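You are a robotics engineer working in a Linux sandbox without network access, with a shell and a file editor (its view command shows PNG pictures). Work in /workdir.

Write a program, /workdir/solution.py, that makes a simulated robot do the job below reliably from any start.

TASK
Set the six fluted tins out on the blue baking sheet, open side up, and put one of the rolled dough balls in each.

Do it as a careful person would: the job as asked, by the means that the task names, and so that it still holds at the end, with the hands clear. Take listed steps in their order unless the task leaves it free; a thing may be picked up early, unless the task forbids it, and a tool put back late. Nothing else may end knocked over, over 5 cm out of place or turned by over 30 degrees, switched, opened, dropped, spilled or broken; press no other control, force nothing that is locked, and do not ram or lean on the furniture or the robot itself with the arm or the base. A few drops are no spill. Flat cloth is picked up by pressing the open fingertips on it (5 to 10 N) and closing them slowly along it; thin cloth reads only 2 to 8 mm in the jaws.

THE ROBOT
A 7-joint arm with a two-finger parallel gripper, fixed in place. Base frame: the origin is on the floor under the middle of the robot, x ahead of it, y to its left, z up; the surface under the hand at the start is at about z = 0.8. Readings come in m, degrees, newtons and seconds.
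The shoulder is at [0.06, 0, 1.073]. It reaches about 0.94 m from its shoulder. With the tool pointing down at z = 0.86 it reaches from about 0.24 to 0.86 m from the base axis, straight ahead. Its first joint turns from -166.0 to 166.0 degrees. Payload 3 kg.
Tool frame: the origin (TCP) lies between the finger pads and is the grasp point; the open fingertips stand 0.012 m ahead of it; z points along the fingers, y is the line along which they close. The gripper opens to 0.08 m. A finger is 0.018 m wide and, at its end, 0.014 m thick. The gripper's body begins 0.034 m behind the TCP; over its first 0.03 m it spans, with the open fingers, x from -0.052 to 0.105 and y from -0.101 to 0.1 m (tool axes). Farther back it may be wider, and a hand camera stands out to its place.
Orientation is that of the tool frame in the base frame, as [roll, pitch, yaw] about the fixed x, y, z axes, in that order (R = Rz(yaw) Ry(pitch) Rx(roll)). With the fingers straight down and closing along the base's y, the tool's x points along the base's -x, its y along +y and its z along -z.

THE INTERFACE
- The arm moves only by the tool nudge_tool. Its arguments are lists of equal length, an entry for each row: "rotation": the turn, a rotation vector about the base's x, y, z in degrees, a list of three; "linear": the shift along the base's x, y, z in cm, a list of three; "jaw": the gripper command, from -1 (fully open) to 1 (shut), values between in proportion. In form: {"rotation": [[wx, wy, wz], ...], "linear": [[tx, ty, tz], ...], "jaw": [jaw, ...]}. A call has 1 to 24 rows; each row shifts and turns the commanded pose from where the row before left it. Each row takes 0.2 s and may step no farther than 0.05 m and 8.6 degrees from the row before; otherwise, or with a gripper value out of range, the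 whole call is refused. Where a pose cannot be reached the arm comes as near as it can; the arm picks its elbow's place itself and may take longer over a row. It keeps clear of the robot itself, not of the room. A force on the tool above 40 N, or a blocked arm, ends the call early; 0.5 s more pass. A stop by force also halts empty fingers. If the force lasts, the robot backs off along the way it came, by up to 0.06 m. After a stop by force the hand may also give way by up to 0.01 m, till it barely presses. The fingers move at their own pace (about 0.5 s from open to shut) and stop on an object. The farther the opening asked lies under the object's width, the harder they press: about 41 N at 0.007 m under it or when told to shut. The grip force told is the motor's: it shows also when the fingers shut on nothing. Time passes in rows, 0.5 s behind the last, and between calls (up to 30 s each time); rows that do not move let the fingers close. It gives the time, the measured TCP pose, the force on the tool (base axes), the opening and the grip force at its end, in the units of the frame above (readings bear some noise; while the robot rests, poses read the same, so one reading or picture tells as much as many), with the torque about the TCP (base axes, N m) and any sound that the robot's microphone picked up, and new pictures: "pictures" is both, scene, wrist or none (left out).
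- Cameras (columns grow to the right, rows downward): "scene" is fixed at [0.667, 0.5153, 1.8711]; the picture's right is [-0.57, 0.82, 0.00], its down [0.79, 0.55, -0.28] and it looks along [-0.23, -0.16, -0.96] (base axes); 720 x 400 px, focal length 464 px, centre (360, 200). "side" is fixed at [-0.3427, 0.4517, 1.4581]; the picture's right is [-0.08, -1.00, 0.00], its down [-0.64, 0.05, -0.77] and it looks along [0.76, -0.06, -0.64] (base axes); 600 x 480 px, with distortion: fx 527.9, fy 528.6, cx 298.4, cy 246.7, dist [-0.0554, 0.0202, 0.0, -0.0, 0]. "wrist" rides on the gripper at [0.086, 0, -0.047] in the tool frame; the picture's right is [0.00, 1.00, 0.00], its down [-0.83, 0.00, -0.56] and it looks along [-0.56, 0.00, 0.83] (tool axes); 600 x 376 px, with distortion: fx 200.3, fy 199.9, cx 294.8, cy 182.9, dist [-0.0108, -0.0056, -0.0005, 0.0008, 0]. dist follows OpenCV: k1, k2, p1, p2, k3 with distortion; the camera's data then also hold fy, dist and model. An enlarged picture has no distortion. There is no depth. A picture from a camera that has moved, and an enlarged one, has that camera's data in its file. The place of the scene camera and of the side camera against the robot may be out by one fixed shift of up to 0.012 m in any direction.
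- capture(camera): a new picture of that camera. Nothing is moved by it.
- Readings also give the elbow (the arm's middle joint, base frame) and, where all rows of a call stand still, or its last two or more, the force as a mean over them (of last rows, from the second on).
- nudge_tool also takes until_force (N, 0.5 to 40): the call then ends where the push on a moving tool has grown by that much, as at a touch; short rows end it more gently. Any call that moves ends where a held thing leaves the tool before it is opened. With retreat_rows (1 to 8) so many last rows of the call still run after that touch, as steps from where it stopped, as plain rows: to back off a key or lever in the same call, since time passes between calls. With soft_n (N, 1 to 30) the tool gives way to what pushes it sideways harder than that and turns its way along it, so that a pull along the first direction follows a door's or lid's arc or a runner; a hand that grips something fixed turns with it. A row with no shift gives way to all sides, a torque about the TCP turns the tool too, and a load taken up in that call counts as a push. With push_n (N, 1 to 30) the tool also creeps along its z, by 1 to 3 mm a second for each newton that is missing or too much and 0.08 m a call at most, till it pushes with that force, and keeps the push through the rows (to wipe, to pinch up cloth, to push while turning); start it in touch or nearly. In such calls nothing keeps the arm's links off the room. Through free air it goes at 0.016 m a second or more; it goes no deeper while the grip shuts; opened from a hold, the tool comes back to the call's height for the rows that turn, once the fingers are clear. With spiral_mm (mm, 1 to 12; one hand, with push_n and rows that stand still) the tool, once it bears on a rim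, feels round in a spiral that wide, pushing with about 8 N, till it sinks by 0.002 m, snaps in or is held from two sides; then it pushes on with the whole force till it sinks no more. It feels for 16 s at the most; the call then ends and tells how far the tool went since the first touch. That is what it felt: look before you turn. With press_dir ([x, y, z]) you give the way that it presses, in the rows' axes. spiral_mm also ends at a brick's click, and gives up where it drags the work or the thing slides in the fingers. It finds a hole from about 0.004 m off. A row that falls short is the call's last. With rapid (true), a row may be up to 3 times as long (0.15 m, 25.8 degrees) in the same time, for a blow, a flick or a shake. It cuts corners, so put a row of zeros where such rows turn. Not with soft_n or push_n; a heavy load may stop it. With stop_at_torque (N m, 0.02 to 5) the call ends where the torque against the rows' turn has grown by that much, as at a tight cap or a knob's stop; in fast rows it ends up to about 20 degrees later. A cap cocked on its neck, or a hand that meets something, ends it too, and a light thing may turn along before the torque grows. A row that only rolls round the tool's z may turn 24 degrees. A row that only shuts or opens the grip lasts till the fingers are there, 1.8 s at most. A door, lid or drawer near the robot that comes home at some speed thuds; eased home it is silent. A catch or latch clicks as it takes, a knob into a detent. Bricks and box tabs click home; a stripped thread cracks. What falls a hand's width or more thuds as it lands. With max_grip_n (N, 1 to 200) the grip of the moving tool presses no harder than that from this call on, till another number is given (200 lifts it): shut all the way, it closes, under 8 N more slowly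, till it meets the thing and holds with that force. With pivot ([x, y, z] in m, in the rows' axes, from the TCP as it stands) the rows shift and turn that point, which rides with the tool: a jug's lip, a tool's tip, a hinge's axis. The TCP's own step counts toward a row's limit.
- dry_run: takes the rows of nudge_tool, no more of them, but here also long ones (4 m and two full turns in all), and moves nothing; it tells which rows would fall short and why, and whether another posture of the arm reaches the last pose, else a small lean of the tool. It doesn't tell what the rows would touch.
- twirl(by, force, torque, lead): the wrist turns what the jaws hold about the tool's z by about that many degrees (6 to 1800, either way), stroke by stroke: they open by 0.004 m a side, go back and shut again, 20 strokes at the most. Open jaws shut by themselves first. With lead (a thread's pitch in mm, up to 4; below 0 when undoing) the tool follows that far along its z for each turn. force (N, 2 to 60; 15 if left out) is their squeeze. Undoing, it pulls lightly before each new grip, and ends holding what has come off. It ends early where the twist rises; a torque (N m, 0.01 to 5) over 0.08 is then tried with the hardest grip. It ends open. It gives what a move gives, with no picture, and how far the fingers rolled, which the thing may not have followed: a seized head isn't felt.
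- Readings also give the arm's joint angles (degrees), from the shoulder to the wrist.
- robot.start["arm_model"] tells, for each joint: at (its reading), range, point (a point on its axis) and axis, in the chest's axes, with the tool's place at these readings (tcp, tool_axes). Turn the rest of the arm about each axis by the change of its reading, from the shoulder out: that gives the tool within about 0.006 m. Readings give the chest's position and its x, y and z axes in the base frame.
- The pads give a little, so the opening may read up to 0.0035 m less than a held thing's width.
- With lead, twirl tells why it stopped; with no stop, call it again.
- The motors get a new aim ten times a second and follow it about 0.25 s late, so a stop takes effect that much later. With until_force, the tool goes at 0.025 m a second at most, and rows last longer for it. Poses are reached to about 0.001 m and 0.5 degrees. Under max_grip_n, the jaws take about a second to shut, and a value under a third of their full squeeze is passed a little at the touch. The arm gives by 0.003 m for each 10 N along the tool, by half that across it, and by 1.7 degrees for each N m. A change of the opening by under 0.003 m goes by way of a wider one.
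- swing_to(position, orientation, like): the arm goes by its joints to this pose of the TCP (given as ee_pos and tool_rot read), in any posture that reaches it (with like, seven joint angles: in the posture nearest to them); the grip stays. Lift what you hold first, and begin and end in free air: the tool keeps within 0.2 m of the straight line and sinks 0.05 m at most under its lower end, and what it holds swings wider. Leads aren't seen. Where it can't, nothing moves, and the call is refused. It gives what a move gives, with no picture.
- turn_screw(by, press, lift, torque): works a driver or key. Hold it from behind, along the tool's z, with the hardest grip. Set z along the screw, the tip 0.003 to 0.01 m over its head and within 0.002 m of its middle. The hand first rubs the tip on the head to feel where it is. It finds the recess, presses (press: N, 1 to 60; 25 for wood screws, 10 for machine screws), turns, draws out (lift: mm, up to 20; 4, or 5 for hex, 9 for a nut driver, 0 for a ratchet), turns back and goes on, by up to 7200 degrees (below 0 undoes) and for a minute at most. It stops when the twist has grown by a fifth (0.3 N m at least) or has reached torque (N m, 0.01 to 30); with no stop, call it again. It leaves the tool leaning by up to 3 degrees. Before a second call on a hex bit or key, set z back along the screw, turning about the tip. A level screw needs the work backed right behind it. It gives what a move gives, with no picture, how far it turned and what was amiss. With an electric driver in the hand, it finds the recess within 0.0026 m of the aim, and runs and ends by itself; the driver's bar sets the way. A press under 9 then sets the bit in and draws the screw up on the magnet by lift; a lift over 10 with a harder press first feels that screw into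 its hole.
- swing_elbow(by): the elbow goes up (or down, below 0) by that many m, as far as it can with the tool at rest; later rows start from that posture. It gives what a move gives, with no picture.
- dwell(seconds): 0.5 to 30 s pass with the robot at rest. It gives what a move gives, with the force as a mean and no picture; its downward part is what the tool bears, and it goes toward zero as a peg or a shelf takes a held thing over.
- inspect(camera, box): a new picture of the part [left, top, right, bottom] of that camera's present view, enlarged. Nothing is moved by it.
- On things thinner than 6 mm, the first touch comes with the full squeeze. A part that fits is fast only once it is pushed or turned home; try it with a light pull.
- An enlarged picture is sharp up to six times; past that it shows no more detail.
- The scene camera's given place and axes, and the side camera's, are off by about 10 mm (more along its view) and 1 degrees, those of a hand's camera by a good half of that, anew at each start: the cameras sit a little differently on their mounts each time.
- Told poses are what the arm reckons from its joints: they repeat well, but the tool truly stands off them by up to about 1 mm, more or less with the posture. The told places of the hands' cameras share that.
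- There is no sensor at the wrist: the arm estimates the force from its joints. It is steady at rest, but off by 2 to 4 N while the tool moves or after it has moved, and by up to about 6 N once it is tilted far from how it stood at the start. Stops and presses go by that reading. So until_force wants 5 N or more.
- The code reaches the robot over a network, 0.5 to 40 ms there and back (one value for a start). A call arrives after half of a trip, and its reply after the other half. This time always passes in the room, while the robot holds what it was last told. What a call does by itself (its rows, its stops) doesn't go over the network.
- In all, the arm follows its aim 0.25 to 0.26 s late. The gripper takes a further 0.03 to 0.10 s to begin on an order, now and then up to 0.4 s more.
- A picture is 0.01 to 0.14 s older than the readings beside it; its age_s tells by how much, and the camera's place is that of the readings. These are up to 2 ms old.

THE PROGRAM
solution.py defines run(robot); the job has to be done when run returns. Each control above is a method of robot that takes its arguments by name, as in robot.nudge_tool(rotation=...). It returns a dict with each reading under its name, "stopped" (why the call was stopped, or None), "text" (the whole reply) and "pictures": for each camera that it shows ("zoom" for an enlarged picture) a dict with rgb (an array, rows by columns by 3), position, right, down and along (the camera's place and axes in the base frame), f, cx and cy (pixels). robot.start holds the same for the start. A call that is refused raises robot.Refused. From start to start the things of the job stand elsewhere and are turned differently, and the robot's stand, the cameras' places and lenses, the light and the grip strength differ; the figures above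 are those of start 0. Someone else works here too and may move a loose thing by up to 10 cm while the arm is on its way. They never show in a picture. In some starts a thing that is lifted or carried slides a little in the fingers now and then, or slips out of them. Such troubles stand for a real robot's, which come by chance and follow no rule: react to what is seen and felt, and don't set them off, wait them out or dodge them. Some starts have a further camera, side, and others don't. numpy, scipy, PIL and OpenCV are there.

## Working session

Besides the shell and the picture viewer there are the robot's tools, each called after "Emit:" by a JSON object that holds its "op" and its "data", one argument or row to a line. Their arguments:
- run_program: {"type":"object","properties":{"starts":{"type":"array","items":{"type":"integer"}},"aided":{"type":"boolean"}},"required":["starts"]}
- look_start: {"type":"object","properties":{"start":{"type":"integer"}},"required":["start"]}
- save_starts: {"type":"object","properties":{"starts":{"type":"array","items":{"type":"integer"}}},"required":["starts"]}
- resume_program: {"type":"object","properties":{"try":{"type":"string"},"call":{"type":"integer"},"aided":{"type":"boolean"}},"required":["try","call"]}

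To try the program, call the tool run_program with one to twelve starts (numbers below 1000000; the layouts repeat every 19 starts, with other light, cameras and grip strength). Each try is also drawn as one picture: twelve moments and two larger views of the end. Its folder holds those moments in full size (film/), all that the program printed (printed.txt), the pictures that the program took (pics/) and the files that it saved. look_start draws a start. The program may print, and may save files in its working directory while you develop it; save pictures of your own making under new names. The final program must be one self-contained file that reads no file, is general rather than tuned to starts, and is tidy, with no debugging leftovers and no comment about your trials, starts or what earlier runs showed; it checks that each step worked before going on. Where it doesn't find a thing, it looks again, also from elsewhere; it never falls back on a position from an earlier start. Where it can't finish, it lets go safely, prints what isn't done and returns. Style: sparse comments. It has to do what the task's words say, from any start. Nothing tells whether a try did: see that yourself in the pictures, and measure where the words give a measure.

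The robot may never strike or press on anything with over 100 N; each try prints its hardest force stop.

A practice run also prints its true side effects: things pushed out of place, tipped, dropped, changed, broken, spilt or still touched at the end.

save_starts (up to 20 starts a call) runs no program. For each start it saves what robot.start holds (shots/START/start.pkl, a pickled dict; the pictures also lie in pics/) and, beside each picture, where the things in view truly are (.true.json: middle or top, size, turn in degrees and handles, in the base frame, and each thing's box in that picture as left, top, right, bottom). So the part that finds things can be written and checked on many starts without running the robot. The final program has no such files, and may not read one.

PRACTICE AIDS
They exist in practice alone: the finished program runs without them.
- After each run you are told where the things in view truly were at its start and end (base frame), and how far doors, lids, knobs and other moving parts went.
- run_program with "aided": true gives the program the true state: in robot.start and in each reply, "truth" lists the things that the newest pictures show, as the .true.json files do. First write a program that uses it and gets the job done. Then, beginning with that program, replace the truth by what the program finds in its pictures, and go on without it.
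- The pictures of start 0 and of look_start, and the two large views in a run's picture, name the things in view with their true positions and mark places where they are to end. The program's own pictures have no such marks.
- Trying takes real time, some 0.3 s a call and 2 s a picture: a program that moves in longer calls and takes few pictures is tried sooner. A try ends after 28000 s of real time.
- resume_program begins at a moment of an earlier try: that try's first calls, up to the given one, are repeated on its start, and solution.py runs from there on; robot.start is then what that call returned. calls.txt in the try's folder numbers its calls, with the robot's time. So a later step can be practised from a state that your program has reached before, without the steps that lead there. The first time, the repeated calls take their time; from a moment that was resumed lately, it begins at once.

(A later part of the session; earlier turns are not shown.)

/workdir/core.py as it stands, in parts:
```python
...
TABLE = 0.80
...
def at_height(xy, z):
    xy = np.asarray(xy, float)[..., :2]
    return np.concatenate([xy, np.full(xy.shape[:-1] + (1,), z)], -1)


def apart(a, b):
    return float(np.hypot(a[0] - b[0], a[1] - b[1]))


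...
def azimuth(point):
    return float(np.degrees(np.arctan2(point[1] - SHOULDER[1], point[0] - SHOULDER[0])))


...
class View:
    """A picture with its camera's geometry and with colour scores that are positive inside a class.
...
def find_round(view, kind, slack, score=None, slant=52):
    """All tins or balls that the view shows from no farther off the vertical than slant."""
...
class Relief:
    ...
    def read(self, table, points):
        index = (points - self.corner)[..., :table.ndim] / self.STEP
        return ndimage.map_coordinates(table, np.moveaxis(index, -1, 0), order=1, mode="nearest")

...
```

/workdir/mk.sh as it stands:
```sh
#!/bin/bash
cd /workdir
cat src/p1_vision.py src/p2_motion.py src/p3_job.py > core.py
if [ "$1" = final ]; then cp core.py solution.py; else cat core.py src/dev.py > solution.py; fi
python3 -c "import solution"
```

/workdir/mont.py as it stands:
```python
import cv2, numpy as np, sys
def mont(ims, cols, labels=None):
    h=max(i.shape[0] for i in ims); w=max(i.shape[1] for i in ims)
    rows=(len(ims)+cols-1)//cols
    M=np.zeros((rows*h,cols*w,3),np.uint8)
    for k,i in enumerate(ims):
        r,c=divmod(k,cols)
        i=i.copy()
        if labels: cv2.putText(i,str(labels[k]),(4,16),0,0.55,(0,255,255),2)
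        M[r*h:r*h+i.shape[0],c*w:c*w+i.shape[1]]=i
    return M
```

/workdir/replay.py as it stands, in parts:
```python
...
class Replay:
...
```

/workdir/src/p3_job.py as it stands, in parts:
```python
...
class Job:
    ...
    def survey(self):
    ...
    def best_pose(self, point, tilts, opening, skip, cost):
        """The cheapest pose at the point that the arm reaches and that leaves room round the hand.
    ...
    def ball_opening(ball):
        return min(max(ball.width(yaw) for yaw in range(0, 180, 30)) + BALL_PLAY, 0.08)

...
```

```bash
cd /workdir && cat src/p2_motion.py src/dev.py src/faults.py
```

```text
# ---------------------------------------------------------------- the arm

class Stuck(Exception):
    pass


@dataclass(frozen=True, eq=False)
class Pose:
    """A tool pose: yaw is where the hand camera looks, tilt swings the fingertips that way."""
    position: np.ndarray
    yaw: float
    tilt: float = 0.0

    @property
    def axes(self):
        return Rotation.from_euler("yz", [-self.tilt, self.yaw], degrees=True).as_matrix() * [-1, 1, -1]

    @property
    def stretch(self):
        """The distance from the shoulder to the wrist; 0.72 m is a straight arm."""
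        tool = self.axes[:, 2]
        flange = self.position - 0.21 * tool - SHOULDER
        return float(np.linalg.norm(flange - 0.088 * unit(flange - (flange @ tool) * tool)))

    def at(self, z):
        return replace(self, position=at_height(self.position, z))

    def place(self, points):
        return self.position + points @ self.axes.T

    def towards(self, goal, step=0.045, turn=8.0):
        count = int(np.ceil(max(np.linalg.norm(goal.position - self.position) / step,
                                np.hypot(goal.yaw - self.yaw, goal.tilt - self.tilt) / turn, 1)))
        return [Pose(self.position + (goal.position - self.position) * k, self.yaw + (goal.yaw - self.yaw) * k,
                     self.tilt + (goal.tilt - self.tilt) * k) for k in np.arange(1, count + 1) / count]


def curve(start, end, bow, wave, step=0.035):
    """Poses along the line from start to end, bent sideways by a half and by a whole sine of these sizes."""
    line = start.towards(end, step)
    side = np.cross(UP, end.position - start.position) / max(apart(start.position, end.position), 0.01)
    phases = np.pi * np.arange(1, len(line) + 1) / len(line)
    return [replace(p, position=p.position + side * (bow * np.sin(phase) + wave * np.sin(2 * phase)))
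            for p, phase in zip(line, phases)]


def yaws_at(point):
    """The yaws that the last joint allows at this place."""
    return azimuth(point) + np.arange(-105, 196, 5.0)


def block(x, y, z, step=0.009):
    spans = [np.linspace(low, high, int(np.ceil((high - low) / step)) + 1) for low, high in (x, y, z)]
    return np.stack(np.meshgrid(*spans), -1).reshape(-1, 3)


BODY = np.vstack([block((-0.052, 0.035), (-0.1, 0.1), (-0.034, -0.034), 0.0125),
                  block((0.04, 0.105), (-0.025, 0.025), (-0.034, -0.034), 0.0125)])


def fingers(opening):
    points = block((-0.009, 0.009), (0, 1), (-0.034, FINGERTIP), 0.009)
    points = points[np.isin(points[:, 1], (0, 1))]
    points[:, 1] = opening / 2 + points[:, 1] * (0.014 + 0.28 * (FINGERTIP - points[:, 2]))
    return np.vstack([points, points * [1, -1, 1]])


class Arm:
    def __init__(self, robot):
        self.robot = robot
        self.reading = robot.start
        self.jaw = -1.0
        self.yaw = azimuth(robot.start["ee_pos"]) - robot.start["joint angles"][6]

    @property
    def axes(self):
        return Rotation.from_euler("xyz", self.reading["tool_rot"], degrees=True).as_matrix()

    @property
    def pose(self):
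        side, tool = self.axes[:, 1], self.axes[:, 2]
        yaw = np.degrees(np.arctan2(-side[0], side[1]))
        yaw += 360 * round((self.yaw - yaw) / 360)
        return Pose(np.array(self.reading["ee_pos"], float), yaw, np.degrees(np.arctan2(tool @ heading(yaw), -tool[2])))

    def move(self, *goals, pictures="none", step=0.045, **options):
        """Goes through the poses in straight lines; tells whether the last one was reached."""
        path = [self.pose]
        for goal in goals:
            path += path[-1].towards(goal, step)
        path = path[1:]
        while path:
            part, path = path[:24], path[24:]
            positions = np.array([self.reading["ee_pos"]] + [p.position for p in part])
            turns = Rotation.from_matrix([self.axes] + [p.axes for p in part])
            rotation = (turns[1:] * turns[:-1].inv()).as_rotvec(degrees=True)
            linear = 100 * np.diff(positions, axis=0)
            rotation *= 8.5 / np.maximum(np.linalg.norm(rotation, axis=1, keepdims=True), 8.5)
            linear *= 4.95 / np.maximum(np.linalg.norm(linear, axis=1, keepdims=True), 4.95)
            before = self.pose.yaw
            self.reading = self.robot.nudge_tool(rotation=rotation.tolist(), linear=linear.tolist(),
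                                                 jaw=[self.jaw] * len(part), pictures="none" if path else pictures,
                                                 **options)
            self.yaw = (before + part[-1].yaw) / 2
            self.yaw = self.pose.yaw
            if self.reading["stopped"] or np.linalg.norm(self.pose.position - part[-1].position) > 0.008:
                return False
        return True

    def lower(self, goal, force):
        """Sinks slowly to the pose or to a touch; gives how far above the pose it ended."""
        for _ in range(3):
            before = self.pose.position[2]
            if self.move(goal, step=0.005, until_force=force) or before - self.pose.position[2] < 0.002:
                break
            if self.pose.position[2] - goal.position[2] < 0.006:
                break
        return self.pose.position[2] - goal.position[2]

    def aim_jaws(self, opening):
        self.jaw = float(np.clip(1 - opening / 0.04, -1, 1))

    def set_jaws(self, opening, force=200):
        self.aim_jaws(opening)
        self.reading = self.robot.nudge_tool(rotation=[[0, 0, 0]], linear=[[0, 0, 0]], jaw=[self.jaw],
                                             max_grip_n=force, pictures="none")

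    def keep_elbow_up(self, loaded=False):
        """The elbow drifts sideways from move to move, which would run the first joint into its end."""
        _, lean, swivel, *_ = self.reading["joint angles"]
        if abs(swivel) > 15 and lean > 10 and not loaded:
            self.reading = self.robot.swing_elbow(by=0.3)
        _, _, swivel, bend, *_ = self.reading["joint angles"]
        if abs(swivel) > (90 if loaded else 45) and self.move(self.pose.at(max(self.pose.position[2], TABLE + 0.25))):
            way = azimuth(self.pose.position)
            with suppress(self.robot.Refused):
                self.reading = self.robot.swing_to(position=list(self.reading["ee_pos"]),
                                                   orientation=list(self.reading["tool_rot"]),
                                                   like=[way, 15, 0, bend, 0, 55, way - self.yaw])

    def wait(self, seconds):
        self.reading = self.robot.dwell(seconds=seconds)

    def picture(self, camera):
        pictures = self.reading.get("pictures") or {}
        return pictures[camera] if camera in pictures else self.robot.capture(camera=camera)["pictures"][camera]


# ---------------------------------------------------------------- DEV ONLY
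import pickle, time, traceback
_run = run
_LOG = []
def _log(*a):
    _LOG.append(' '.join(str(x) for x in a))
def _f(v): return np.round(np.asarray(v, float), 4).tolist()
class _Spy:
    def __init__(s, robot):
        s._r = robot; s.start = robot.start; s.Refused = robot.Refused; s.rec = [('start', {}, dict(robot.start))]; s.n = 0
    def __getattr__(s, name):
        def call(**k):
            r = getattr(s._r, name)(**k); s.n += 1
            s.rec.append((name, k, dict(r)))
            if name == 'nudge_tool':
                _log(f"  #{s.n} t={r['t']:.1f} rows={len(k['jaw'])}", _f(r['ee_pos']), 'w=%.4f ff=%.1f' % (r['width'], r['finger_force']), 'F', np.round(r['contact_force'], 1).tolist(),
                     'j7=%.0f' % r['joint angles'][6], {a: b for a, b in k.items() if a not in ('rotation', 'linear', 'jaw') and b != 'none'}, r['stopped'] or '', 'OUT OF REACH' if 'out of reach' in r['text'] else '')
            elif name.startswith('swing'):
                _log(f"  #{s.n} {name}", _f(r['ee_pos']), s.rec[-2][2].get('joint angles'), '->', r['joint angles'], r['stopped'] or '')
            return r
        return call
def _show(x):
    if isinstance(x, Thing): return f"{x.kind}{_f(x.centre)} r={x.radius:.4f} lean={x.lean:.0f} n={len(x.outlines)}{' filled' if x.filled else ''}"
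    if isinstance(x, Pose): return f"pose{_f(x.position)} yaw={x.yaw:.0f} rel={x.yaw - azimuth(x.position):.0f} tilt={x.tilt:.0f} L={x.stretch:.3f}"
    if isinstance(x, np.ndarray): return str(_f(x))
    if isinstance(x, list): return f'[{len(x)}]'
    if isinstance(x, float): return f'{x:.4f}'
    return ''
_COUNT = {}
def _wrap(name):
    fn = getattr(Job, name)
    def w(self, *a, **k):
        _COUNT[name] = _COUNT.get(name, 0) + 1
        _log(name, *[_show(x) for x in a])
        before = list(self.things)
        r = fn(self, *a, **k)
        if name in ('survey', 'measure_sheet'):
            _log('   mount', _f(self.mount), 'sheet', _f(self.sheet.centre), _f(self.sheet.half))
            for t in self.things:
                if name == 'survey' or t.kind == 'tin': _log('     ', _show(t))
        if name == 'detour': _log('     bend', _f(r))
        if name == 'observe':
            for t in before:
                if t not in self.things: _log('     gone', _show(t))
            for t in self.things:
                if t not in before: _log('     new', _show(t))
        return r
    setattr(Job, name, w)
for _n in ('survey', 'measure_sheet', 'look_at', 'observe', 'move_tin', 'carry_tin', 'move_ball', 'carry_ball', 'search', 'descend', 'look_round', 'put_back', 'detour', 'withdraw'): _wrap(_n)
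def run(robot):
    spy = _Spy(robot); t0 = time.time()
    try:
        _run(spy)
    except Exception:
        print(traceback.format_exc()[-900:])
    finally:
        open('log.txt', 'w').write('\n'.join(_LOG) + '\n')
        pickle.dump(spy.rec, open('rec.pkl', 'wb'))
        c = _COUNT
        print(f"calls {spy.n} tin {c.get('carry_tin',0)}/{c.get('move_tin',0)} ball {c.get('carry_ball',0)}/{c.get('move_ball',0)} looks {c.get('look_at',0)} real {time.time()-t0:.0f}s")

# ---- practice only: the hand lets go part-way through some carries
_spy_getattr = _Spy.__getattr__
def _faulty(s, name):
    call = _spy_getattr(s, name)
    if name != 'nudge_tool': return call
    if 'rng' not in s.__dict__:
        s.rng = np.random.default_rng(int(abs(s.start['ee_pos'][0]) * 1e6 + s.start['pictures']['wrist']['rgb'].sum()) % 2**31); s.faults = {'tin': 0, 'ball': 0}; s.grip = 200
    def nudge(**k):
        n = len(k['jaw']); s.grip = k.get('max_grip_n', s.grip)
        kind = 'ball' if s.grip == 1 else 'tin'
        flat = np.abs(np.array(k['linear'])[:, :2]).sum() > 8
        if k['jaw'][0] == 1 and flat and s.faults[kind] < 2 and s.rng.random() < 0.45:
            s.faults[kind] += 1
            m = int(s.rng.integers(1, n + 1)); w = s.rec[-1][2].get('width', 0.06)
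            _log('FAULT', kind, m, n)
            call(rotation=k['rotation'][:m], linear=k['linear'][:m], jaw=[1.0] * max(m - 2, 0) + [1 - min(w + 0.016, 0.08) / 0.04] * min(m, 2), pictures='none')
            call(rotation=[[0, 0, 0]] * 2, linear=[[0, 0, 0]] * 2, jaw=[1 - min(w + 0.016, 0.08) / 0.04] * 2, pictures='none')
            r = dict(call(rotation=[[0, 0, 0]], linear=[[0, 0, 0]], jaw=[1.0], pictures=k.get('pictures', 'none')))
            r['stopped'] = 'the held thing left the tool'
            return r
        return call(**k)
    return nudge
_Spy.__getattr__ = _faulty
```

```bash
cd /workdir && cat replay.py ed.py odd.py endm.py && ls runs | tail -30 && grep -n "FAULT\|new ball\|move_ball\|look_round" runs/015_78/log.txt | tail -30; grep -n "FAULT\|new ball\|move_ball\|look_round" runs/015_87/log.txt | tail -30
```

```text
import pickle,sys,numpy as np,cv2,time
import core
from core import *
from mont import mont
class Replay:
    class Refused(Exception): pass
    def __init__(s,run):
        s.rec=pickle.load(open(f'runs/{run}/rec.pkl','rb')); s.start=s.rec[0][2]; s.n=0
    def __getattr__(s,name):
        def call(**k):
            s.n+=1; assert s.rec[s.n][0]==name,(s.n,name,s.rec[s.n][0]); return s.rec[s.n][2]
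        return call
def draw(job):
    R=job.relief
    h=np.where(R.heights>0,R.heights,R.floor)-TABLE
    I=cv2.applyColorMap((np.sqrt(np.clip(h/0.15,0,1))*255).astype(np.uint8),cv2.COLORMAP_TURBO); I[R.inset==0]=90
    I=cv2.resize(I,None,fx=3,fy=3,interpolation=cv2.INTER_NEAREST)
    px=lambda p:(int((p[1]-R.corner[1])/R.STEP*3+1.5),int((p[0]-R.corner[0])/R.STEP*3+1.5))
    for t in job.things: cv2.circle(I,px(t.centre),int(t.radius/R.STEP*3),(255,255,255) if t.kind=='tin' else (0,200,255),1)
    for sl in job.sheet.slots(): cv2.circle(I,px(sl),3,(255,0,255),-1)
    c=np.mean([px(t.centre) for t in job.things if t.kind=='tin'],0).astype(int)
    I=cv2.copyMakeBorder(I,300,300,300,300,cv2.BORDER_CONSTANT)
    return I[c[1]+300-260:c[1]+300+200,c[0]+300-300:c[0]+300+300]
if __name__=='__main__':
    ims=[]
    for run in sys.argv[1:]:
        t0=time.time(); job=Job(Replay(run)); job.survey(); ims.append(draw(job)); print(run,time.time()-t0)
    cv2.imwrite('tmp/a.png',mont(ims,min(3,len(ims)),sys.argv[1:]))
def sub(path, pairs):
    s=open(path).read()
    for a,b in pairs:
        assert s.count(a)==1,(s.count(a),a)
        s=s.replace(a,b)
    open(path,'w').write(s)
def between(path,a,b,new):
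    s=open(path).read(); i=s.index(a); j=s.index(b,i)
    open(path,'w').write(s[:i]+new+s[j:])
import sys,glob,pickle,re,numpy as np
for f in sorted(glob.glob(f'runs/{sys.argv[1]}_*')):
    rec=pickle.load(open(f+'/rec.pkl','rb')); J=np.array([r['joint angles'] for n,a,r in rec if 'joint angles' in r])
    L=open(f+'/log.txt').read()
    rel=[rec[k-1][2]['width']*1000 for k,(n,a,r) in enumerate(rec) if n=='nudge_tool' and a.get('max_grip_n')==200 and rec[k-1][2]['width']<0.056]
    F=max(np.linalg.norm(r['contact_force']) for n,a,r in rec if 'contact_force' in r)
    ev={k:len(re.findall(p,L,re.M)) for k,p in dict(elbow='swing_elbow',swing='swing_to',slip='left the tool',reach='OUT OF REACH',round='^look_round',gone='     gone',search='^search',sheet='^measure_sheet').items()}
    print(f.split('start')[1],'j3 %.0f..%.0f'%(J[:,2].min(),J[:,2].max()),'Fmax %.0f'%F,' '.join(f'{k}{v}' for k,v in ev.items() if v),'w',*np.round(rel).astype(int))
import sys,glob,pickle,numpy as np,cv2
from mont import mont
ims=[];names=[]
for f in sorted(glob.glob(f'runs/{sys.argv[1]}_*')):
    rec=pickle.load(open(f+'/rec.pkl','rb'))
    p=[r['pictures']['wrist'] for n,a,r in rec if 'wrist' in (r.get('pictures') or {})][-1]
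    ims.append(cv2.resize(p['rgb'][20:220,170:420,::-1],None,fx=1.3,fy=1.3,interpolation=cv2.INTER_CUBIC)); names.append(f.split('start')[1])
cv2.imwrite('tmp/a.png',mont(ims,4,names))
012_start58
012_start59
012_start60
012_start61
012_start62
012_start63
012_start64
012_start65
012_start67
012_start71
012_start72
012_start75
013_start59
013_start63
013_start64
013_start66
013_start68
013_start69
013_start70
013_start71
013_start73
013_start74
013_start76
014_start64
015_start77
015_start78
015_start82
015_start83
015_start87
015_start91grep: runs/015_78/log.txt: No such file or directory
grep: runs/015_87/log.txt: No such file or directory
```

```bash
cd /workdir && for r in 78 87; do echo == $r; grep -n "FAULT\|new ball\|move_ball\|look_round\|^search\|^look_at" runs/015_start$r/log.txt | tail -26; done; ls runs/015_start78
```

```text
== 78
43:FAULT tin 3 8
52:search [3] 
85:FAULT tin 8 13
93:search [3] 
94:look_at [0.2075, -0.7167, 0.8728]
199:move_ball [6]
212:FAULT ball 2 15
217:     new ball[0.4278, -0.4954, 0.8172] r=0.0274 lean=0 n=1
221:search [3] 
222:move_ball [6]
241:move_ball [5]
252:FAULT ball 11 23
257:     new ball[0.2322, -0.4827, 0.8173] r=0.0285 lean=0 n=1
261:search [3] 
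262:move_ball [5]
280:move_ball [4]
299:move_ball [3]
318:move_ball [2]
337:move_ball [1]
357:look_at [0.091, -0.6983, 0.804] 0.3600 
== 87
45:FAULT tin 4 12
54:search [3] 
166:FAULT tin 1 6
175:search [3] 
196:move_ball [6]
208:FAULT ball 12 18
213:     new ball[0.8013, -0.1845, 0.8172] r=0.0285 lean=0 n=1
217:search [3] 
218:move_ball [6]
222:     new ball[0.8454, -0.0343, 0.8173] r=0.0202 lean=0 n=1
231:FAULT ball 8 24
236:     new ball[0.8014, -0.208, 0.8172] r=0.0281 lean=0 n=1
240:search [3] 
241:move_ball [6]
246:look_at [0.8454, -0.0343, 0.8173] 0.2200
251:move_ball [6]
269:move_ball [5]
288:move_ball [4]
306:move_ball [3]
324:move_ball [2]
343:move_ball [1]
363:look_at [0.61, -0.2905, 0.804] 0.3600 
calls.txt
film
film.png
log.txt
pics
printed.txt
rec.pkl
solution.py
```

```bash
cd /workdir && sed -n 196,262p runs/015_start87/log.txt | cut -c1-190; python3 - <<'E'
import pickle,cv2,numpy as np
from mont import mont
ims=[]
for run,ns in (('78',None),('87',None)):
    L=open(f'runs/015_start{run}/log.txt').read().split('\n')
    rec=pickle.load(open(f'runs/015_start{run}/rec.pkl','rb'))
    line={'78':257,'87':236}[run]
    n=[int(l.split('#')[1].split()[0]) for l in L[:line] if l.startswith('  #')][-1]
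    print(run,n)
    ims.append(cv2.resize(rec[n][2]['pictures']['wrist']['rgb'][...,::-1],None,fx=1.3,fy=1.3))
cv2.imwrite('tmp/a.png',mont(ims,2,['78','87']))
E
```

```text
move_ball [6]
  #96 swing_elbow [0.7104, -0.2425, 0.918] [-0.4, 36.2, -21.7, 93.1, 3.8, 51.7, 80.3] -> [-16.6, 34.2, -2.3, 92.9, -10.7, 52.2, 88.7] 
  #97 t=195.5 rows=10 [0.7014, 0.1047, 0.8843] w=0.0799 ff=0.0 F [-1.7, -1.6, -1.7] j7=63 {'pictures': 'wrist'}  
observe
descend ball[0.7016, 0.1042, 0.8168] r=0.0284 lean=0 n=6 pose[0.7016, 0.1042, 0.816] yaw=-46 rel=-55 tilt=0 L=0.564 0.0420
  #98 t=196.9 rows=1 [0.7016, 0.1042, 0.8577] w=0.0670 ff=0.0 F [1.6, 0.0, -1.2] j7=63 {}  
  #99 t=199.3 rows=9 [0.7018, 0.1037, 0.8172] w=0.0670 ff=0.1 F [-1.2, 1.1, -2.0] j7=63 {'until_force': 7}  
carry_ball ball[0.7016, 0.1042, 0.8168] r=0.0284 lean=0 n=6 pose[0.7016, 0.1042, 0.816] yaw=-46 rel=-55 tilt=0 L=0.564 tin[0.7113, -0.3383, 0.825] r=0.0316 lean=4 n=1
  #100 t=201.2 rows=1 [0.7017, 0.1037, 0.8173] w=0.0463 ff=0.7 F [-0.6, 1.2, -1.8] j7=63 {'max_grip_n': 1}  
  #102 t=203.8 rows=4 [0.7016, 0.104, 0.8839] w=0.0427 ff=0.4 F [-0.5, 0.3, -2.1] j7=63 {'pictures': 'wrist'}  
detour pose[0.7016, 0.104, 0.8839] yaw=-46 rel=-55 tilt=0 L=0.562 pose[0.7113, -0.3383, 0.892] yaw=-92 rel=-65 tilt=0 L=0.647
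     bend [0.06, -0.04]
FAULT ball 12 18
  #103 t=206.9 rows=12 [0.7884, -0.2342, 0.963] w=0.0586 ff=0.1 F [0.0, 3.7, -3.0] j7=66 {}  
  #104 t=207.9 rows=2 [0.7883, -0.2342, 0.9632] w=0.0586 ff=0.0 F [0.3, 1.1, -3.5] j7=66 {}  
  #105 t=212.0 rows=1 [0.7883, -0.2342, 0.9633] w=0.0000 ff=31.3 F [0.0, 0.8, -2.9] j7=66 {'pictures': 'wrist'}  
observe
     new ball[0.8013, -0.1845, 0.8172] r=0.0285 lean=0 n=1
  #106 t=213.4 rows=1 [0.7883, -0.2342, 0.9633] w=0.0710 ff=0.0 F [-0.7, 0.8, -3.1] j7=66 {'max_grip_n': 200}  
  #107 t=214.1 rows=1 [0.7883, -0.2342, 0.9633] w=0.0710 ff=0.1 F [-0.4, 0.8, -3.2] j7=66 {'pictures': 'wrist'}  
observe
search [3] 
move_ball [6]
  #108 t=220.8 rows=24 [0.7982, -0.1975, 0.9653] w=0.0799 ff=0.0 F [-0.1, 0.4, -2.6] j7=-104 {}  
  #109 t=223.5 rows=11 [0.8018, -0.1849, 0.8845] w=0.0799 ff=0.0 F [-1.1, 2.1, -0.4] j7=-173 {'pictures': 'wrist'}  
observe
     new ball[0.8454, -0.0343, 0.8173] r=0.0202 lean=0 n=1
descend ball[0.8007, -0.1842, 0.8197] r=0.0282 lean=0 n=3 pose[0.8007, -0.1842, 0.8164] yaw=181 rel=195 tilt=-20 L=0.617 0.0420
  #110 t=225.0 rows=1 [0.8002, -0.1846, 0.8576] w=0.0660 ff=0.0 F [0.0, 0.7, -3.2] j7=-172 {}  
  #111 t=227.4 rows=9 [0.8014, -0.1848, 0.8165] w=0.0660 ff=0.0 F [-0.8, -0.5, -2.8] j7=-172 {'until_force': 7}  
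carry_ball ball[0.8007, -0.1842, 0.8197] r=0.0282 lean=0 n=3 pose[0.8007, -0.1842, 0.8164] yaw=181 rel=195 tilt=-20 L=0.617 tin[0.7113, -0.3386, 0.8236] r=0.0316 lean=9 n=3
  #112 t=229.1 rows=1 [0.8011, -0.1848, 0.8162] w=0.0504 ff=1.2 F [0.9, 1.7, -1.1] j7=-172 {'max_grip_n': 1}  
  #114 t=231.7 rows=4 [0.8004, -0.1843, 0.8839] w=0.0463 ff=0.6 F [0.0, 1.3, -2.8] j7=-173 {'pictures': 'wrist'}  
detour pose[0.8004, -0.1843, 0.8839] yaw=181 rel=195 tilt=-20 L=0.612 pose[0.7113, -0.3386, 0.892] yaw=-92 rel=-65 tilt=-10 L=0.663
     bend [0.0, 0.02]
FAULT ball 8 24
  #115 t=234.1 rows=8 [0.8001, -0.2191, 0.9639] w=0.0626 ff=0.1 F [1.0, 1.2, -2.8] j7=-127 {}  
  #116 t=235.0 rows=2 [0.8002, -0.2193, 0.9641] w=0.0626 ff=0.0 F [2.0, 0.7, -4.1] j7=-127 {}  
  #117 t=239.4 rows=1 [0.8002, -0.2192, 0.9641] w=0.0000 ff=0.1 F [1.8, 0.5, -2.6] j7=-127 {}  
observe
     new ball[0.8014, -0.208, 0.8172] r=0.0281 lean=0 n=1
  #121 t=241.0 rows=1 [0.8002, -0.2193, 0.9641] w=0.0701 ff=0.1 F [2.3, 0.5, -3.1] j7=-127 {'max_grip_n': 200}  
  #122 t=241.7 rows=1 [0.8002, -0.2193, 0.9641] w=0.0701 ff=0.0 F [1.7, 1.2, -2.9] j7=-127 {'pictures': 'wrist'}  
observe
search [3] 
move_ball [6]
  #123 swing_elbow [0.8012, -0.2185, 0.9643] [-39.3, 43.5, 32.6, 81.2, -40.9, 49.9, -127.4] -> [-16.1, 38.6, 1.3, 82.8, -14.6, 43.6, -140.2] 
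  #124 t=249.8 rows=23 [0.8447, -0.0361, 0.8905] w=0.0799 ff=0.1 F [-0.6, -1.2, -2.5] j7=38 {'pictures': 'wrist'}  
observe
     gone ball[0.8454, -0.0343, 0.8173] r=0.0202 lean=0 n=1
look_at [0.8454, -0.0343, 0.8173] 0.2200
  #125 swing_elbow [0.8443, -0.0359, 0.891] [7.9, 59.3, -19.6, 55.1, 18.1, 67.9, 38.1] -> [7.8, 59.3, -19.5, 55.0, 18.1, 68.1, 38.0] 
  #126 t=256.0 rows=24 [0.801, -0.0062, 0.9526] w=0.0799 ff=0.0 F [0.2, -0.2, -2.4] j7=-130 {}  
  #127 t=256.8 rows=1 [0.7988, -0.0052, 0.9573] w=0.0799 ff=0.0 F [0.9, 1.6, -2.7] j7=-138 {'pictures': 'wrist'}  
observe
move_ball [6]
  #128 t=263.2 rows=24 [0.6959, 0.1821, 0.8823] w=0.0799 ff=0.0 F [0.7, 0.8, -3.4] j7=47 {'pictures': 'wrist'}  
observe
descend ball[0.6955, 0.182, 0.817] r=0.0293 lean=0 n=5 pose[0.6955, 0.182, 0.816] yaw=-39 rel=-55 tilt=0 L=0.575 0.0420
  #129 t=264.2 rows=1 [0.6963, 0.1822, 0.8576] w=0.0670 ff=0.0 F [-1.0, -0.2, -2.3] j7=46 {}  
  #130 t=266.6 rows=9 [0.6948, 0.1816, 0.8168] w=0.0670 ff=0.0 F [-0.1, -0.7, -1.6] j7=45 {'until_force': 7}  
carry_ball ball[0.6955, 0.182, 0.817] r=0.0293 lean=0 n=5 pose[0.6955, 0.182, 0.816] yaw=-39 rel=-55 tilt=0 L=0.575 tin[0.7116, -0.3368, 0.8261] r=0.0311 lean=8 n=5
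  #131 t=268.5 rows=1 [0.695, 0.1818, 0.8168] w=0.0492 ff=0.7 F [-0.5, -0.2, -1.4] j7=45 {'max_grip_n': 1}  
  #133 t=271.1 rows=4 [0.6947, 0.1824, 0.8838] w=0.0454 ff=0.8 F [-1.1, -0.3, -2.0] j7=46 {'pictures': 'wrist'}  
detour pose[0.6947, 0.1824, 0.8838] yaw=-39 rel=-55 tilt=-0 L=0.573 pose[0.7116, -0.3368, 0.892] yaw=-92 rel=-65 tilt=0 L=0.646
     bend [-0.02, 0.04]
  #134 t=274.8 rows=15 [0.7128, -0.3364, 0.891] w=0.0415 ff=0.7 F [-2.0, -1.5, -2.4] j7=52 {'pictures': 'wrist'}  
78 131
87 117Traceback (most recent call last):
  File "<stdin>", line 10, in <module>
KeyError: 'wrist'
```

View /workdir/tmp/a.png

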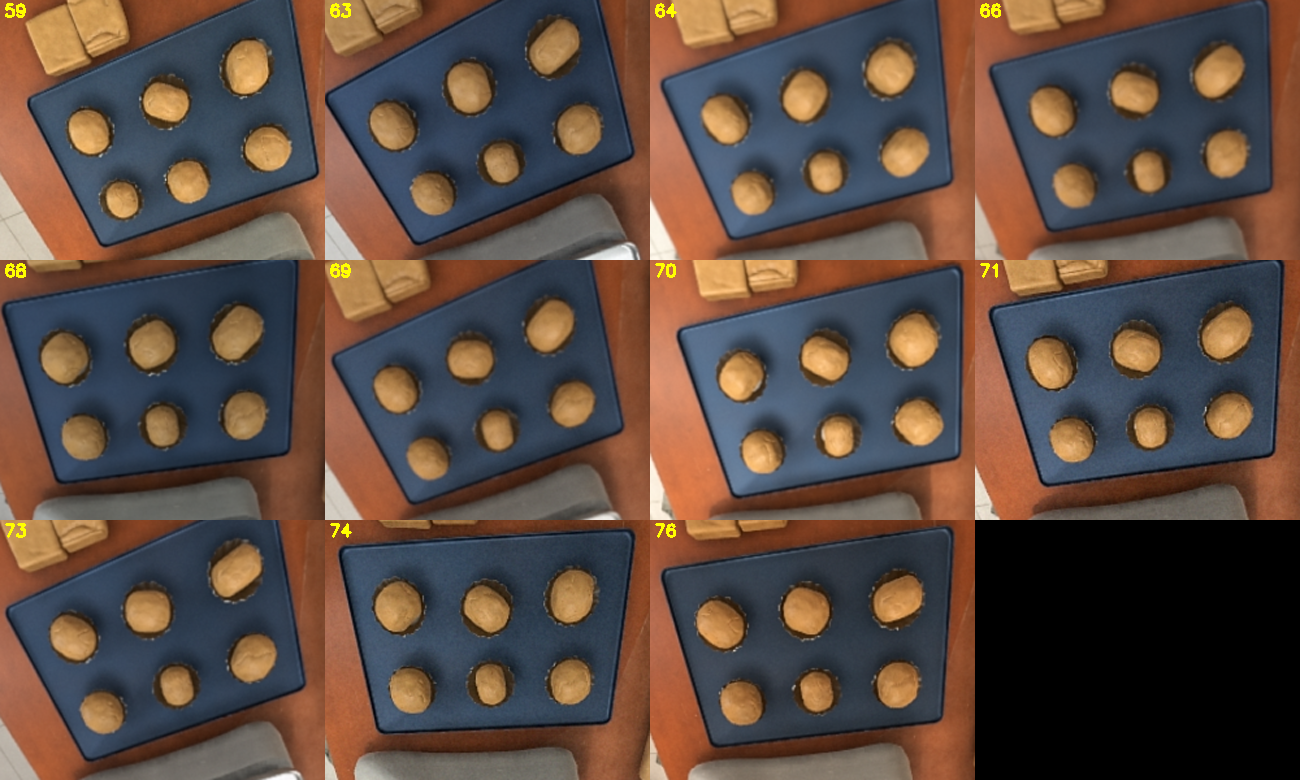

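```bash
cd /workdir && python3 - <<'E'
import pickle,cv2,numpy as np
from mont import mont
ims=[]
for run,n in (('78',131),('87',122)):
    rec=pickle.load(open(f'runs/015_start{run}/rec.pkl','rb'))
    while 'wrist' not in (rec[n][2].get('pictures') or {}): n+=1
    print(run,n)
    ims.append(cv2.resize(rec[n][2]['pictures']['wrist']['rgb'][...,::-1],None,fx=1.3,fy=1.3))
cv2.imwrite('tmp/a.png',mont(ims,2,['78','87']))
E
```

```text
78 131
87 122
```

View /workdir/tmp/a.png

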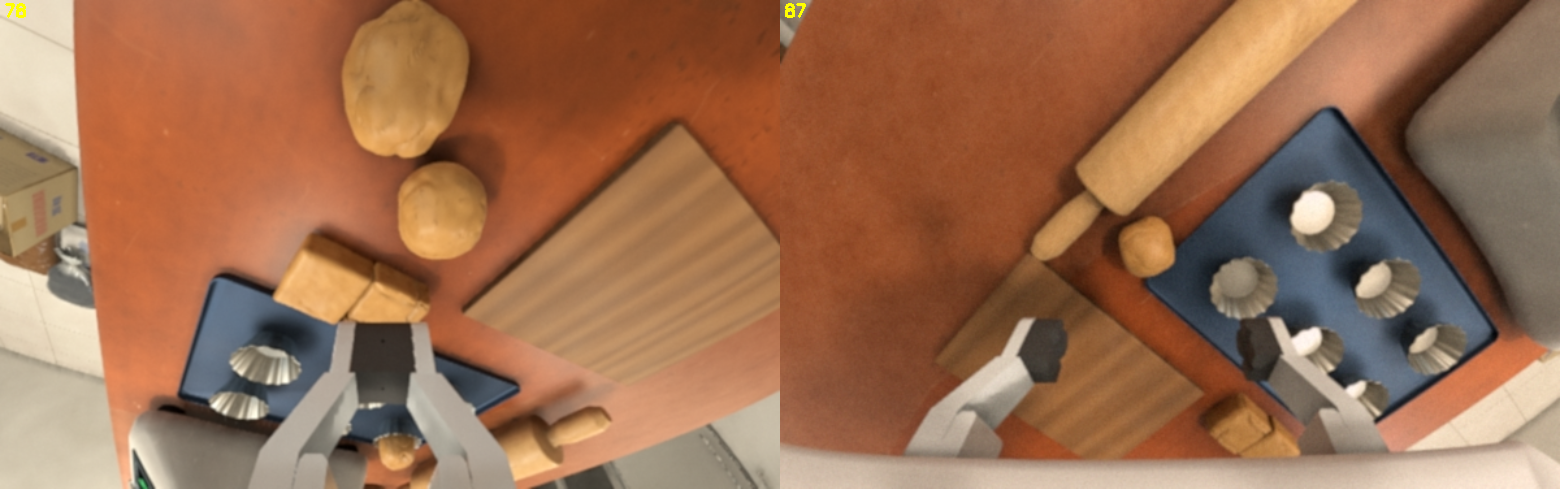

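```bash
cd /workdir && ./mk.sh && cat > t5.py <<'E'
from replay import *
for run,n,at in (('015_start78',131,(0.2322,-0.4827)),('015_start87',122,(0.8014,-0.208))):
    rp=Replay(run); job=Job(rp); job.survey()
    r=rp.rec[n][2]
    v=View(r['pictures']['wrist'],job.grey,0,job.mount)
    b=min(find_round(v,'ball',0.008),key=lambda t:apart(t.centre,at)); job.things=[t for t in job.things if t.kind=='ball']+[b]
    print(run,b.centre,b.radius,job.ball_opening(b))
    for refine in (0,1):
        if refine: job.relief.refine([v],job.things)
        for sb in (0,1,3):
            job.failures=[b.centre]*sb
            for z in (0.016,0.023,0.028):
                for tilts in ((0,-10,-20),np.arange(-40,31,10)):
                    c,p=job.best_pose(at_height(b.centre,TABLE+z),tilts,job.ball_opening(b),b,lambda p:(p.tilt/12)**2)
                    print(' refine',refine,'sb',sb,'z',z,len(tilts),'%.1f'%c,p and (round(p.yaw-azimuth(p.position)),p.tilt,round(p.position[2],4)))
E
python3 t5.py
```

```text
015_start78 [ 0.23218703 -0.4826962   0.81727675] 0.02848054474936372 0.06859796667046787
 refine 0 sb 0 z 0.016 3 inf None
 refine 0 sb 0 z 0.016 8 inf None
 refine 0 sb 0 z 0.023 3 inf None
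 refine 0 sb 0 z 0.023 8 inf None
 refine 0 sb 0 z 0.028 3 8.1 (-55, -20, np.float64(0.828))
 refine 0 sb 0 z 0.028 8 8.1 (-55, np.int64(-20), np.float64(0.828))
 refine 0 sb 1 z 0.016 3 inf None
 refine 0 sb 1 z 0.016 8 inf None
 refine 0 sb 1 z 0.023 3 9.3 (-55, -20, np.float64(0.823))
 refine 0 sb 1 z 0.023 8 9.3 (-55, np.int64(-20), np.float64(0.823))
 refine 0 sb 1 z 0.028 3 6.6 (-50, -10, np.float64(0.828))
 refine 0 sb 1 z 0.028 8 6.6 (-50, np.int64(-10), np.float64(0.828))
 refine 0 sb 3 z 0.016 3 9.6 (-45, -10, np.float64(0.816))
 refine 0 sb 3 z 0.016 8 9.6 (-45, np.int64(-10), np.float64(0.816))
 refine 0 sb 3 z 0.023 3 8.3 (-50, -10, np.float64(0.823))
 refine 0 sb 3 z 0.023 8 8.3 (-50, np.int64(-10), np.float64(0.823))
 refine 0 sb 3 z 0.028 3 6.6 (-50, -10, np.float64(0.828))
 refine 0 sb 3 z 0.028 8 6.6 (-50, np.int64(-10), np.float64(0.828))
 refine 1 sb 0 z 0.016 3 4.9 (-55, -10, np.float64(0.816))
 refine 1 sb 0 z 0.016 8 4.9 (-55, np.int64(-10), np.float64(0.816))
 refine 1 sb 0 z 0.023 3 3.6 (-55, -10, np.float64(0.823))
 refine 1 sb 0 z 0.023 8 3.6 (-55, np.int64(-10), np.float64(0.823))
 refine 1 sb 0 z 0.028 3 2.7 (-55, -10, np.float64(0.828))
 refine 1 sb 0 z 0.028 8 2.7 (-55, np.int64(-10), np.float64(0.828))
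 refine 1 sb 1 z 0.016 3 4.9 (-55, -10, np.float64(0.816))
 refine 1 sb 1 z 0.016 8 4.9 (-55, np.int64(-10), np.float64(0.816))
 refine 1 sb 1 z 0.023 3 3.6 (-55, -10, np.float64(0.823))
 refine 1 sb 1 z 0.023 8 3.6 (-55, np.int64(-10), np.float64(0.823))
 refine 1 sb 1 z 0.028 3 2.7 (-55, -10, np.float64(0.828))
 refine 1 sb 1 z 0.028 8 2.7 (-55, np.int64(-10), np.float64(0.828))
 refine 1 sb 3 z 0.016 3 4.9 (-55, -10, np.float64(0.816))
 refine 1 sb 3 z 0.016 8 4.9 (-55, np.int64(-10), np.float64(0.816))
 refine 1 sb 3 z 0.023 3 3.6 (-55, -10, np.float64(0.823))
 refine 1 sb 3 z 0.023 8 3.6 (-55, np.int64(-10), np.float64(0.823))
 refine 1 sb 3 z 0.028 3 2.7 (-55, -10, np.float64(0.828))
 refine 1 sb 3 z 0.028 8 2.7 (-55, np.int64(-10), np.float64(0.828))
015_start87 [ 0.80143778 -0.20824631  0.81721832] 0.028179589229324682 0.0655013906481941
 refine 0 sb 0 z 0.016 3 inf None
 refine 0 sb 0 z 0.016 8 7.5 (-5, np.int64(20), np.float64(0.8164))
 refine 0 sb 0 z 0.023 3 inf None
 refine 0 sb 0 z 0.023 8 6.9 (-10, np.int64(20), np.float64(0.823))
 refine 0 sb 0 z 0.028 3 inf None
 refine 0 sb 0 z 0.028 8 6.3 (-10, np.int64(20), np.float64(0.828))
 refine 0 sb 1 z 0.016 3 inf None
 refine 0 sb 1 z 0.016 8 7.5 (-5, np.int64(20), np.float64(0.8164))
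 refine 0 sb 1 z 0.023 3 inf None
 refine 0 sb 1 z 0.023 8 6.9 (-10, np.int64(20), np.float64(0.823))
 refine 0 sb 1 z 0.028 3 inf None
 refine 0 sb 1 z 0.028 8 6.3 (-10, np.int64(20), np.float64(0.828))
 refine 0 sb 3 z 0.016 3 13.6 (195, -20, np.float64(0.8164))
 refine 0 sb 3 z 0.016 8 7.5 (-5, np.int64(20), np.float64(0.8164))
 refine 0 sb 3 z 0.023 3 12.0 (180, -20, np.float64(0.823))
 refine 0 sb 3 z 0.023 8 6.9 (-10, np.int64(20), np.float64(0.823))
 refine 0 sb 3 z 0.028 3 11.0 (180, -20, np.float64(0.828))
 refine 0 sb 3 z 0.028 8 6.3 (-10, np.int64(20), np.float64(0.828))
 refine 1 sb 0 z 0.016 3 inf None
 refine 1 sb 0 z 0.016 8 7.5 (-5, np.int64(20), np.float64(0.8164))
 refine 1 sb 0 z 0.023 3 inf None
 refine 1 sb 0 z 0.023 8 6.7 (-10, np.int64(20), np.float64(0.823))
 refine 1 sb 0 z 0.028 3 inf None
 refine 1 sb 0 z 0.028 8 6.1 (-10, np.int64(20), np.float64(0.828))
 refine 1 sb 1 z 0.016 3 inf None
 refine 1 sb 1 z 0.016 8 7.5 (-5, np.int64(20), np.float64(0.8164))
 refine 1 sb 1 z 0.023 3 inf None
 refine 1 sb 1 z 0.023 8 6.7 (-10, np.int64(20), np.float64(0.823))
 refine 1 sb 1 z 0.028 3 inf None
 refine 1 sb 1 z 0.028 8 6.1 (-10, np.int64(20), np.float64(0.828))
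 refine 1 sb 3 z 0.016 3 13.6 (195, -20, np.float64(0.8164))
 refine 1 sb 3 z 0.016 8 7.5 (-5, np.int64(20), np.float64(0.8164))
 refine 1 sb 3 z 0.023 3 12.0 (180, -20, np.float64(0.823))
 refine 1 sb 3 z 0.023 8 6.7 (-10, np.int64(20), np.float64(0.823))
 refine 1 sb 3 z 0.028 3 11.0 (180, -20, np.float64(0.828))
 refine 1 sb 3 z 0.028 8 6.1 (-10, np.int64(20), np.float64(0.828))
```

```bash
cd /workdir && for r in 015_start78 015_start87 013_start66 013_start70; do grep -A30 "^survey" runs/$r/log.txt >/dev/null; grep "^      ball" runs/$r/log.txt | sed 's/.*r=\([0-9.]*\).*/\1/' | sort | tr '\n' ' '; echo; done; grep -h "new ball" runs/01[2-5]*/log.txt | cut -c1-80; grep -n "carry_ball" runs/015_start78/log.txt | cut -c1-70
```

```text
0.0251 0.0254 0.0263 0.0266 0.0268 0.0270 0.0270 0.0276 0.0277 0.0280 0.0283 0.0287 0.0288 0.0291 0.0295 
0.0254 0.0255 0.0259 0.0266 0.0266 0.0268 0.0270 0.0271 0.0271 0.0276 0.0281 0.0287 0.0292 0.0294 0.0299 0.0300 
0.0252 0.0253 0.0259 0.0266 0.0269 0.0271 0.0271 0.0271 0.0279 0.0285 0.0286 0.0287 0.0293 0.0297 0.0300 
0.0248 0.0249 0.0256 0.0262 0.0262 0.0267 0.0271 0.0273 0.0280 0.0281 0.0282 0.0286 0.0290 0.0294 
     new ball[0.5477, 0.1485, 0.8173] r=0.0264 lean=0 n=1
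     new ball[0.6205, -0.0507, 0.8173] r=0.0314 lean=0 n=1
     new ball[0.4278, -0.4954, 0.8172] r=0.0274 lean=0 n=1
     new ball[0.2322, -0.4827, 0.8173] r=0.0285 lean=0 n=1
     new ball[0.6111, -0.2069, 0.8173] r=0.0295 lean=0 n=1
     new ball[0.4577, 0.4654, 0.8173] r=0.0280 lean=0 n=1
     new ball[0.6051, 0.2725, 0.8173] r=0.0240 lean=0 n=1
     new ball[0.8013, -0.1845, 0.8172] r=0.0285 lean=0 n=1
     new ball[0.8454, -0.0343, 0.8173] r=0.0202 lean=0 n=1
     new ball[0.8014, -0.208, 0.8172] r=0.0281 lean=0 n=1
     new ball[0.4644, 0.2811, 0.8173] r=0.0300 lean=0 n=1
     new ball[0.5377, 0.0553, 0.8173] r=0.0292 lean=0 n=1
     new ball[0.5322, 0.0444, 0.8173] r=0.0290 lean=0 n=1
207:carry_ball ball[0.4281, -0.4929, 0.8166] r=0.0285 lean=0 n=6 pose[
229:carry_ball ball[0.4277, -0.4948, 0.8172] r=0.0275 lean=0 n=3 pose[
247:carry_ball ball[0.4796, -0.4336, 0.8161] r=0.0293 lean=0 n=4 pose[
268:carry_ball ball[0.4395, -0.3771, 0.814] r=0.0248 lean=0 n=5 pose[0
287:carry_ball ball[0.4808, -0.2905, 0.8159] r=0.0276 lean=0 n=4 pose[
306:carry_ball ball[0.5217, -0.3576, 0.8167] r=0.0271 lean=0 n=6 pose[
325:carry_ball ball[0.5868, -0.3546, 0.816] r=0.0259 lean=0 n=6 pose[0
344:carry_ball ball[0.4116, -0.265, 0.8154] r=0.0264 lean=0 n=4 pose[0
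```

```bash
cd /workdir && grep -n "FAULT\|new \|gone \|move_tin\|look_round\|^search\|^look_at\|carry_tin\|left the\|measure" runs/015_start77/log.txt | cut -c1-200
```

```text
35:move_tin [6]
41:carry_tin tin[0.5718, 0.2754, 0.8313] r=0.0317 lean=1 n=6 pose[0.5718, 0.2754, 0.8273] yaw=-2 rel=-30 tilt=0 L=0.494 [0.5665, 0.3724, 0.8298]
46:FAULT tin 5 11
51:     new tin[0.5622, 0.2126, 0.8233] r=0.0316 lean=1 n=1
55:search [3] 
56:move_tin [6]
63:carry_tin tin[0.5626, 0.2129, 0.8229] r=0.0318 lean=2 n=3 pose[0.5626, 0.2129, 0.8189] yaw=-22 rel=-45 tilt=-15 L=0.500 [0.5648, 0.3621, 0.8284]
75:     new tin[0.5991, -0.0217, 0.8276] r=0.0317 lean=3 n=1
76:move_tin [5]
83:carry_tin tin[0.6116, 0.3606, 0.8311] r=0.0318 lean=2 n=6 pose[0.6116, 0.3606, 0.8271] yaw=-12 rel=-45 tilt=0 L=0.572 [0.5653, 0.3919, 0.8294]
88:FAULT tin 6 10
93:     new tin[0.6427, 0.2202, 0.827] r=0.0317 lean=2 n=1
97:search [3] 
98:move_tin [5]
105:carry_tin tin[0.6423, 0.2202, 0.8275] r=0.0316 lean=1 n=3 pose[0.6423, 0.2202, 0.8235] yaw=-49 rel=-70 tilt=0 L=0.536 [0.5715, 0.3639, 0.8288]
117:     new tin[0.6711, 0.0491, 0.827] r=0.0317 lean=3 n=1
118:move_tin [4]
125:carry_tin tin[0.5183, 0.3926, 0.8312] r=0.0318 lean=1 n=6 pose[0.5183, 0.3926, 0.8272] yaw=-19 rel=-60 tilt=0 L=0.517 [0.5537, 0.3998, 0.8292]
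137:     new tin[0.5296, 0.0455, 0.8275] r=0.0317 lean=2 n=1
138:move_tin [3]
144:carry_tin tin[0.6745, 0.4224, 0.831] r=0.0318 lean=2 n=4 pose[0.6745, 0.4224, 0.827] yaw=-50 rel=-85 tilt=0 L=0.659 [0.5655, 0.4023, 0.8285]
156:     new tin[0.7402, 0.1211, 0.8264] r=0.0317 lean=3 n=1
157:move_tin [2]
164:carry_tin tin[0.6086, 0.4896, 0.8309] r=0.0318 lean=1 n=4 pose[0.6086, 0.4896, 0.8269] yaw=-58 rel=-100 tilt=0 L=0.648 [0.5112, 0.3924, 0.8272]
169:  #80 t=159.1 rows=11 [0.6062, 0.2207, 0.8644] w=0.0249 ff=0.0 F [2.0, -2.2, -0.1] j7=76 {'pictures': 'wrist'} stopped in row 10: the held thing left the tool; the commanded pose is now the measur
174:search [3] 
175:look_at [0.6062, 0.2207, 0.8644]
179:look_at [0.6074, 0.3552, 0.8477]
183:     new tin[0.6136, 0.3709, 0.8293] r=0.0318 lean=1 n=1
184:move_tin [2]
190:carry_tin tin[0.414, 0.2951, 0.8231] r=0.0318 lean=1 n=6 pose[0.414, 0.2951, 0.8191] yaw=5 rel=-35 tilt=0 L=0.375 [0.5138, 0.3331, 0.8263]
202:     new tin[0.6015, 0.1157, 0.8284] r=0.0317 lean=2 n=1
203:move_tin [1]
209:carry_tin tin[0.6134, 0.3708, 0.8302] r=0.0318 lean=2 n=2 pose[0.6134, 0.3708, 0.8262] yaw=19 rel=-15 tilt=0 L=0.579 [0.6136, 0.3709, 0.8293]
221:     new tin[0.6727, 0.1878, 0.8286] r=0.0317 lean=1 n=1
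306:FAULT ball 15 16
311:     new ball[0.5477, 0.1485, 0.8173] r=0.0264 lean=0 n=1
315:search [3] 
329:     gone tin[0.6018, 0.1156, 0.8276] r=0.0319 lean=2 n=6
330:     new tin[0.576, 0.0216, 0.8536] r=0.0317 lean=62 n=1
336:move_tin [1]
337:look_round tin[0.5925, 0.0212, 0.8288] r=0.0317 lean=1 n=1
338:look_at [0.5925, 0.0212, 0.8288] 0.2000  
341:look_at [0.5929, 0.0218, 0.829] 0.2000  
345:move_tin [1]
348:move_tin [1]
349:look_round tin[0.5926, 0.0218, 0.8288] r=0.0320 lean=3 n=4
350:look_at [0.5926, 0.0218, 0.8288] 0.2000  
354:look_at [0.5925, 0.0218, 0.8287] 0.2000  
376:     new ball[0.6205, -0.0507, 0.8173] r=0.0314 lean=0 n=1
377:measure_sheet
378:look_at [0.6362, 0.0838, 0.804] 0.3600 
```

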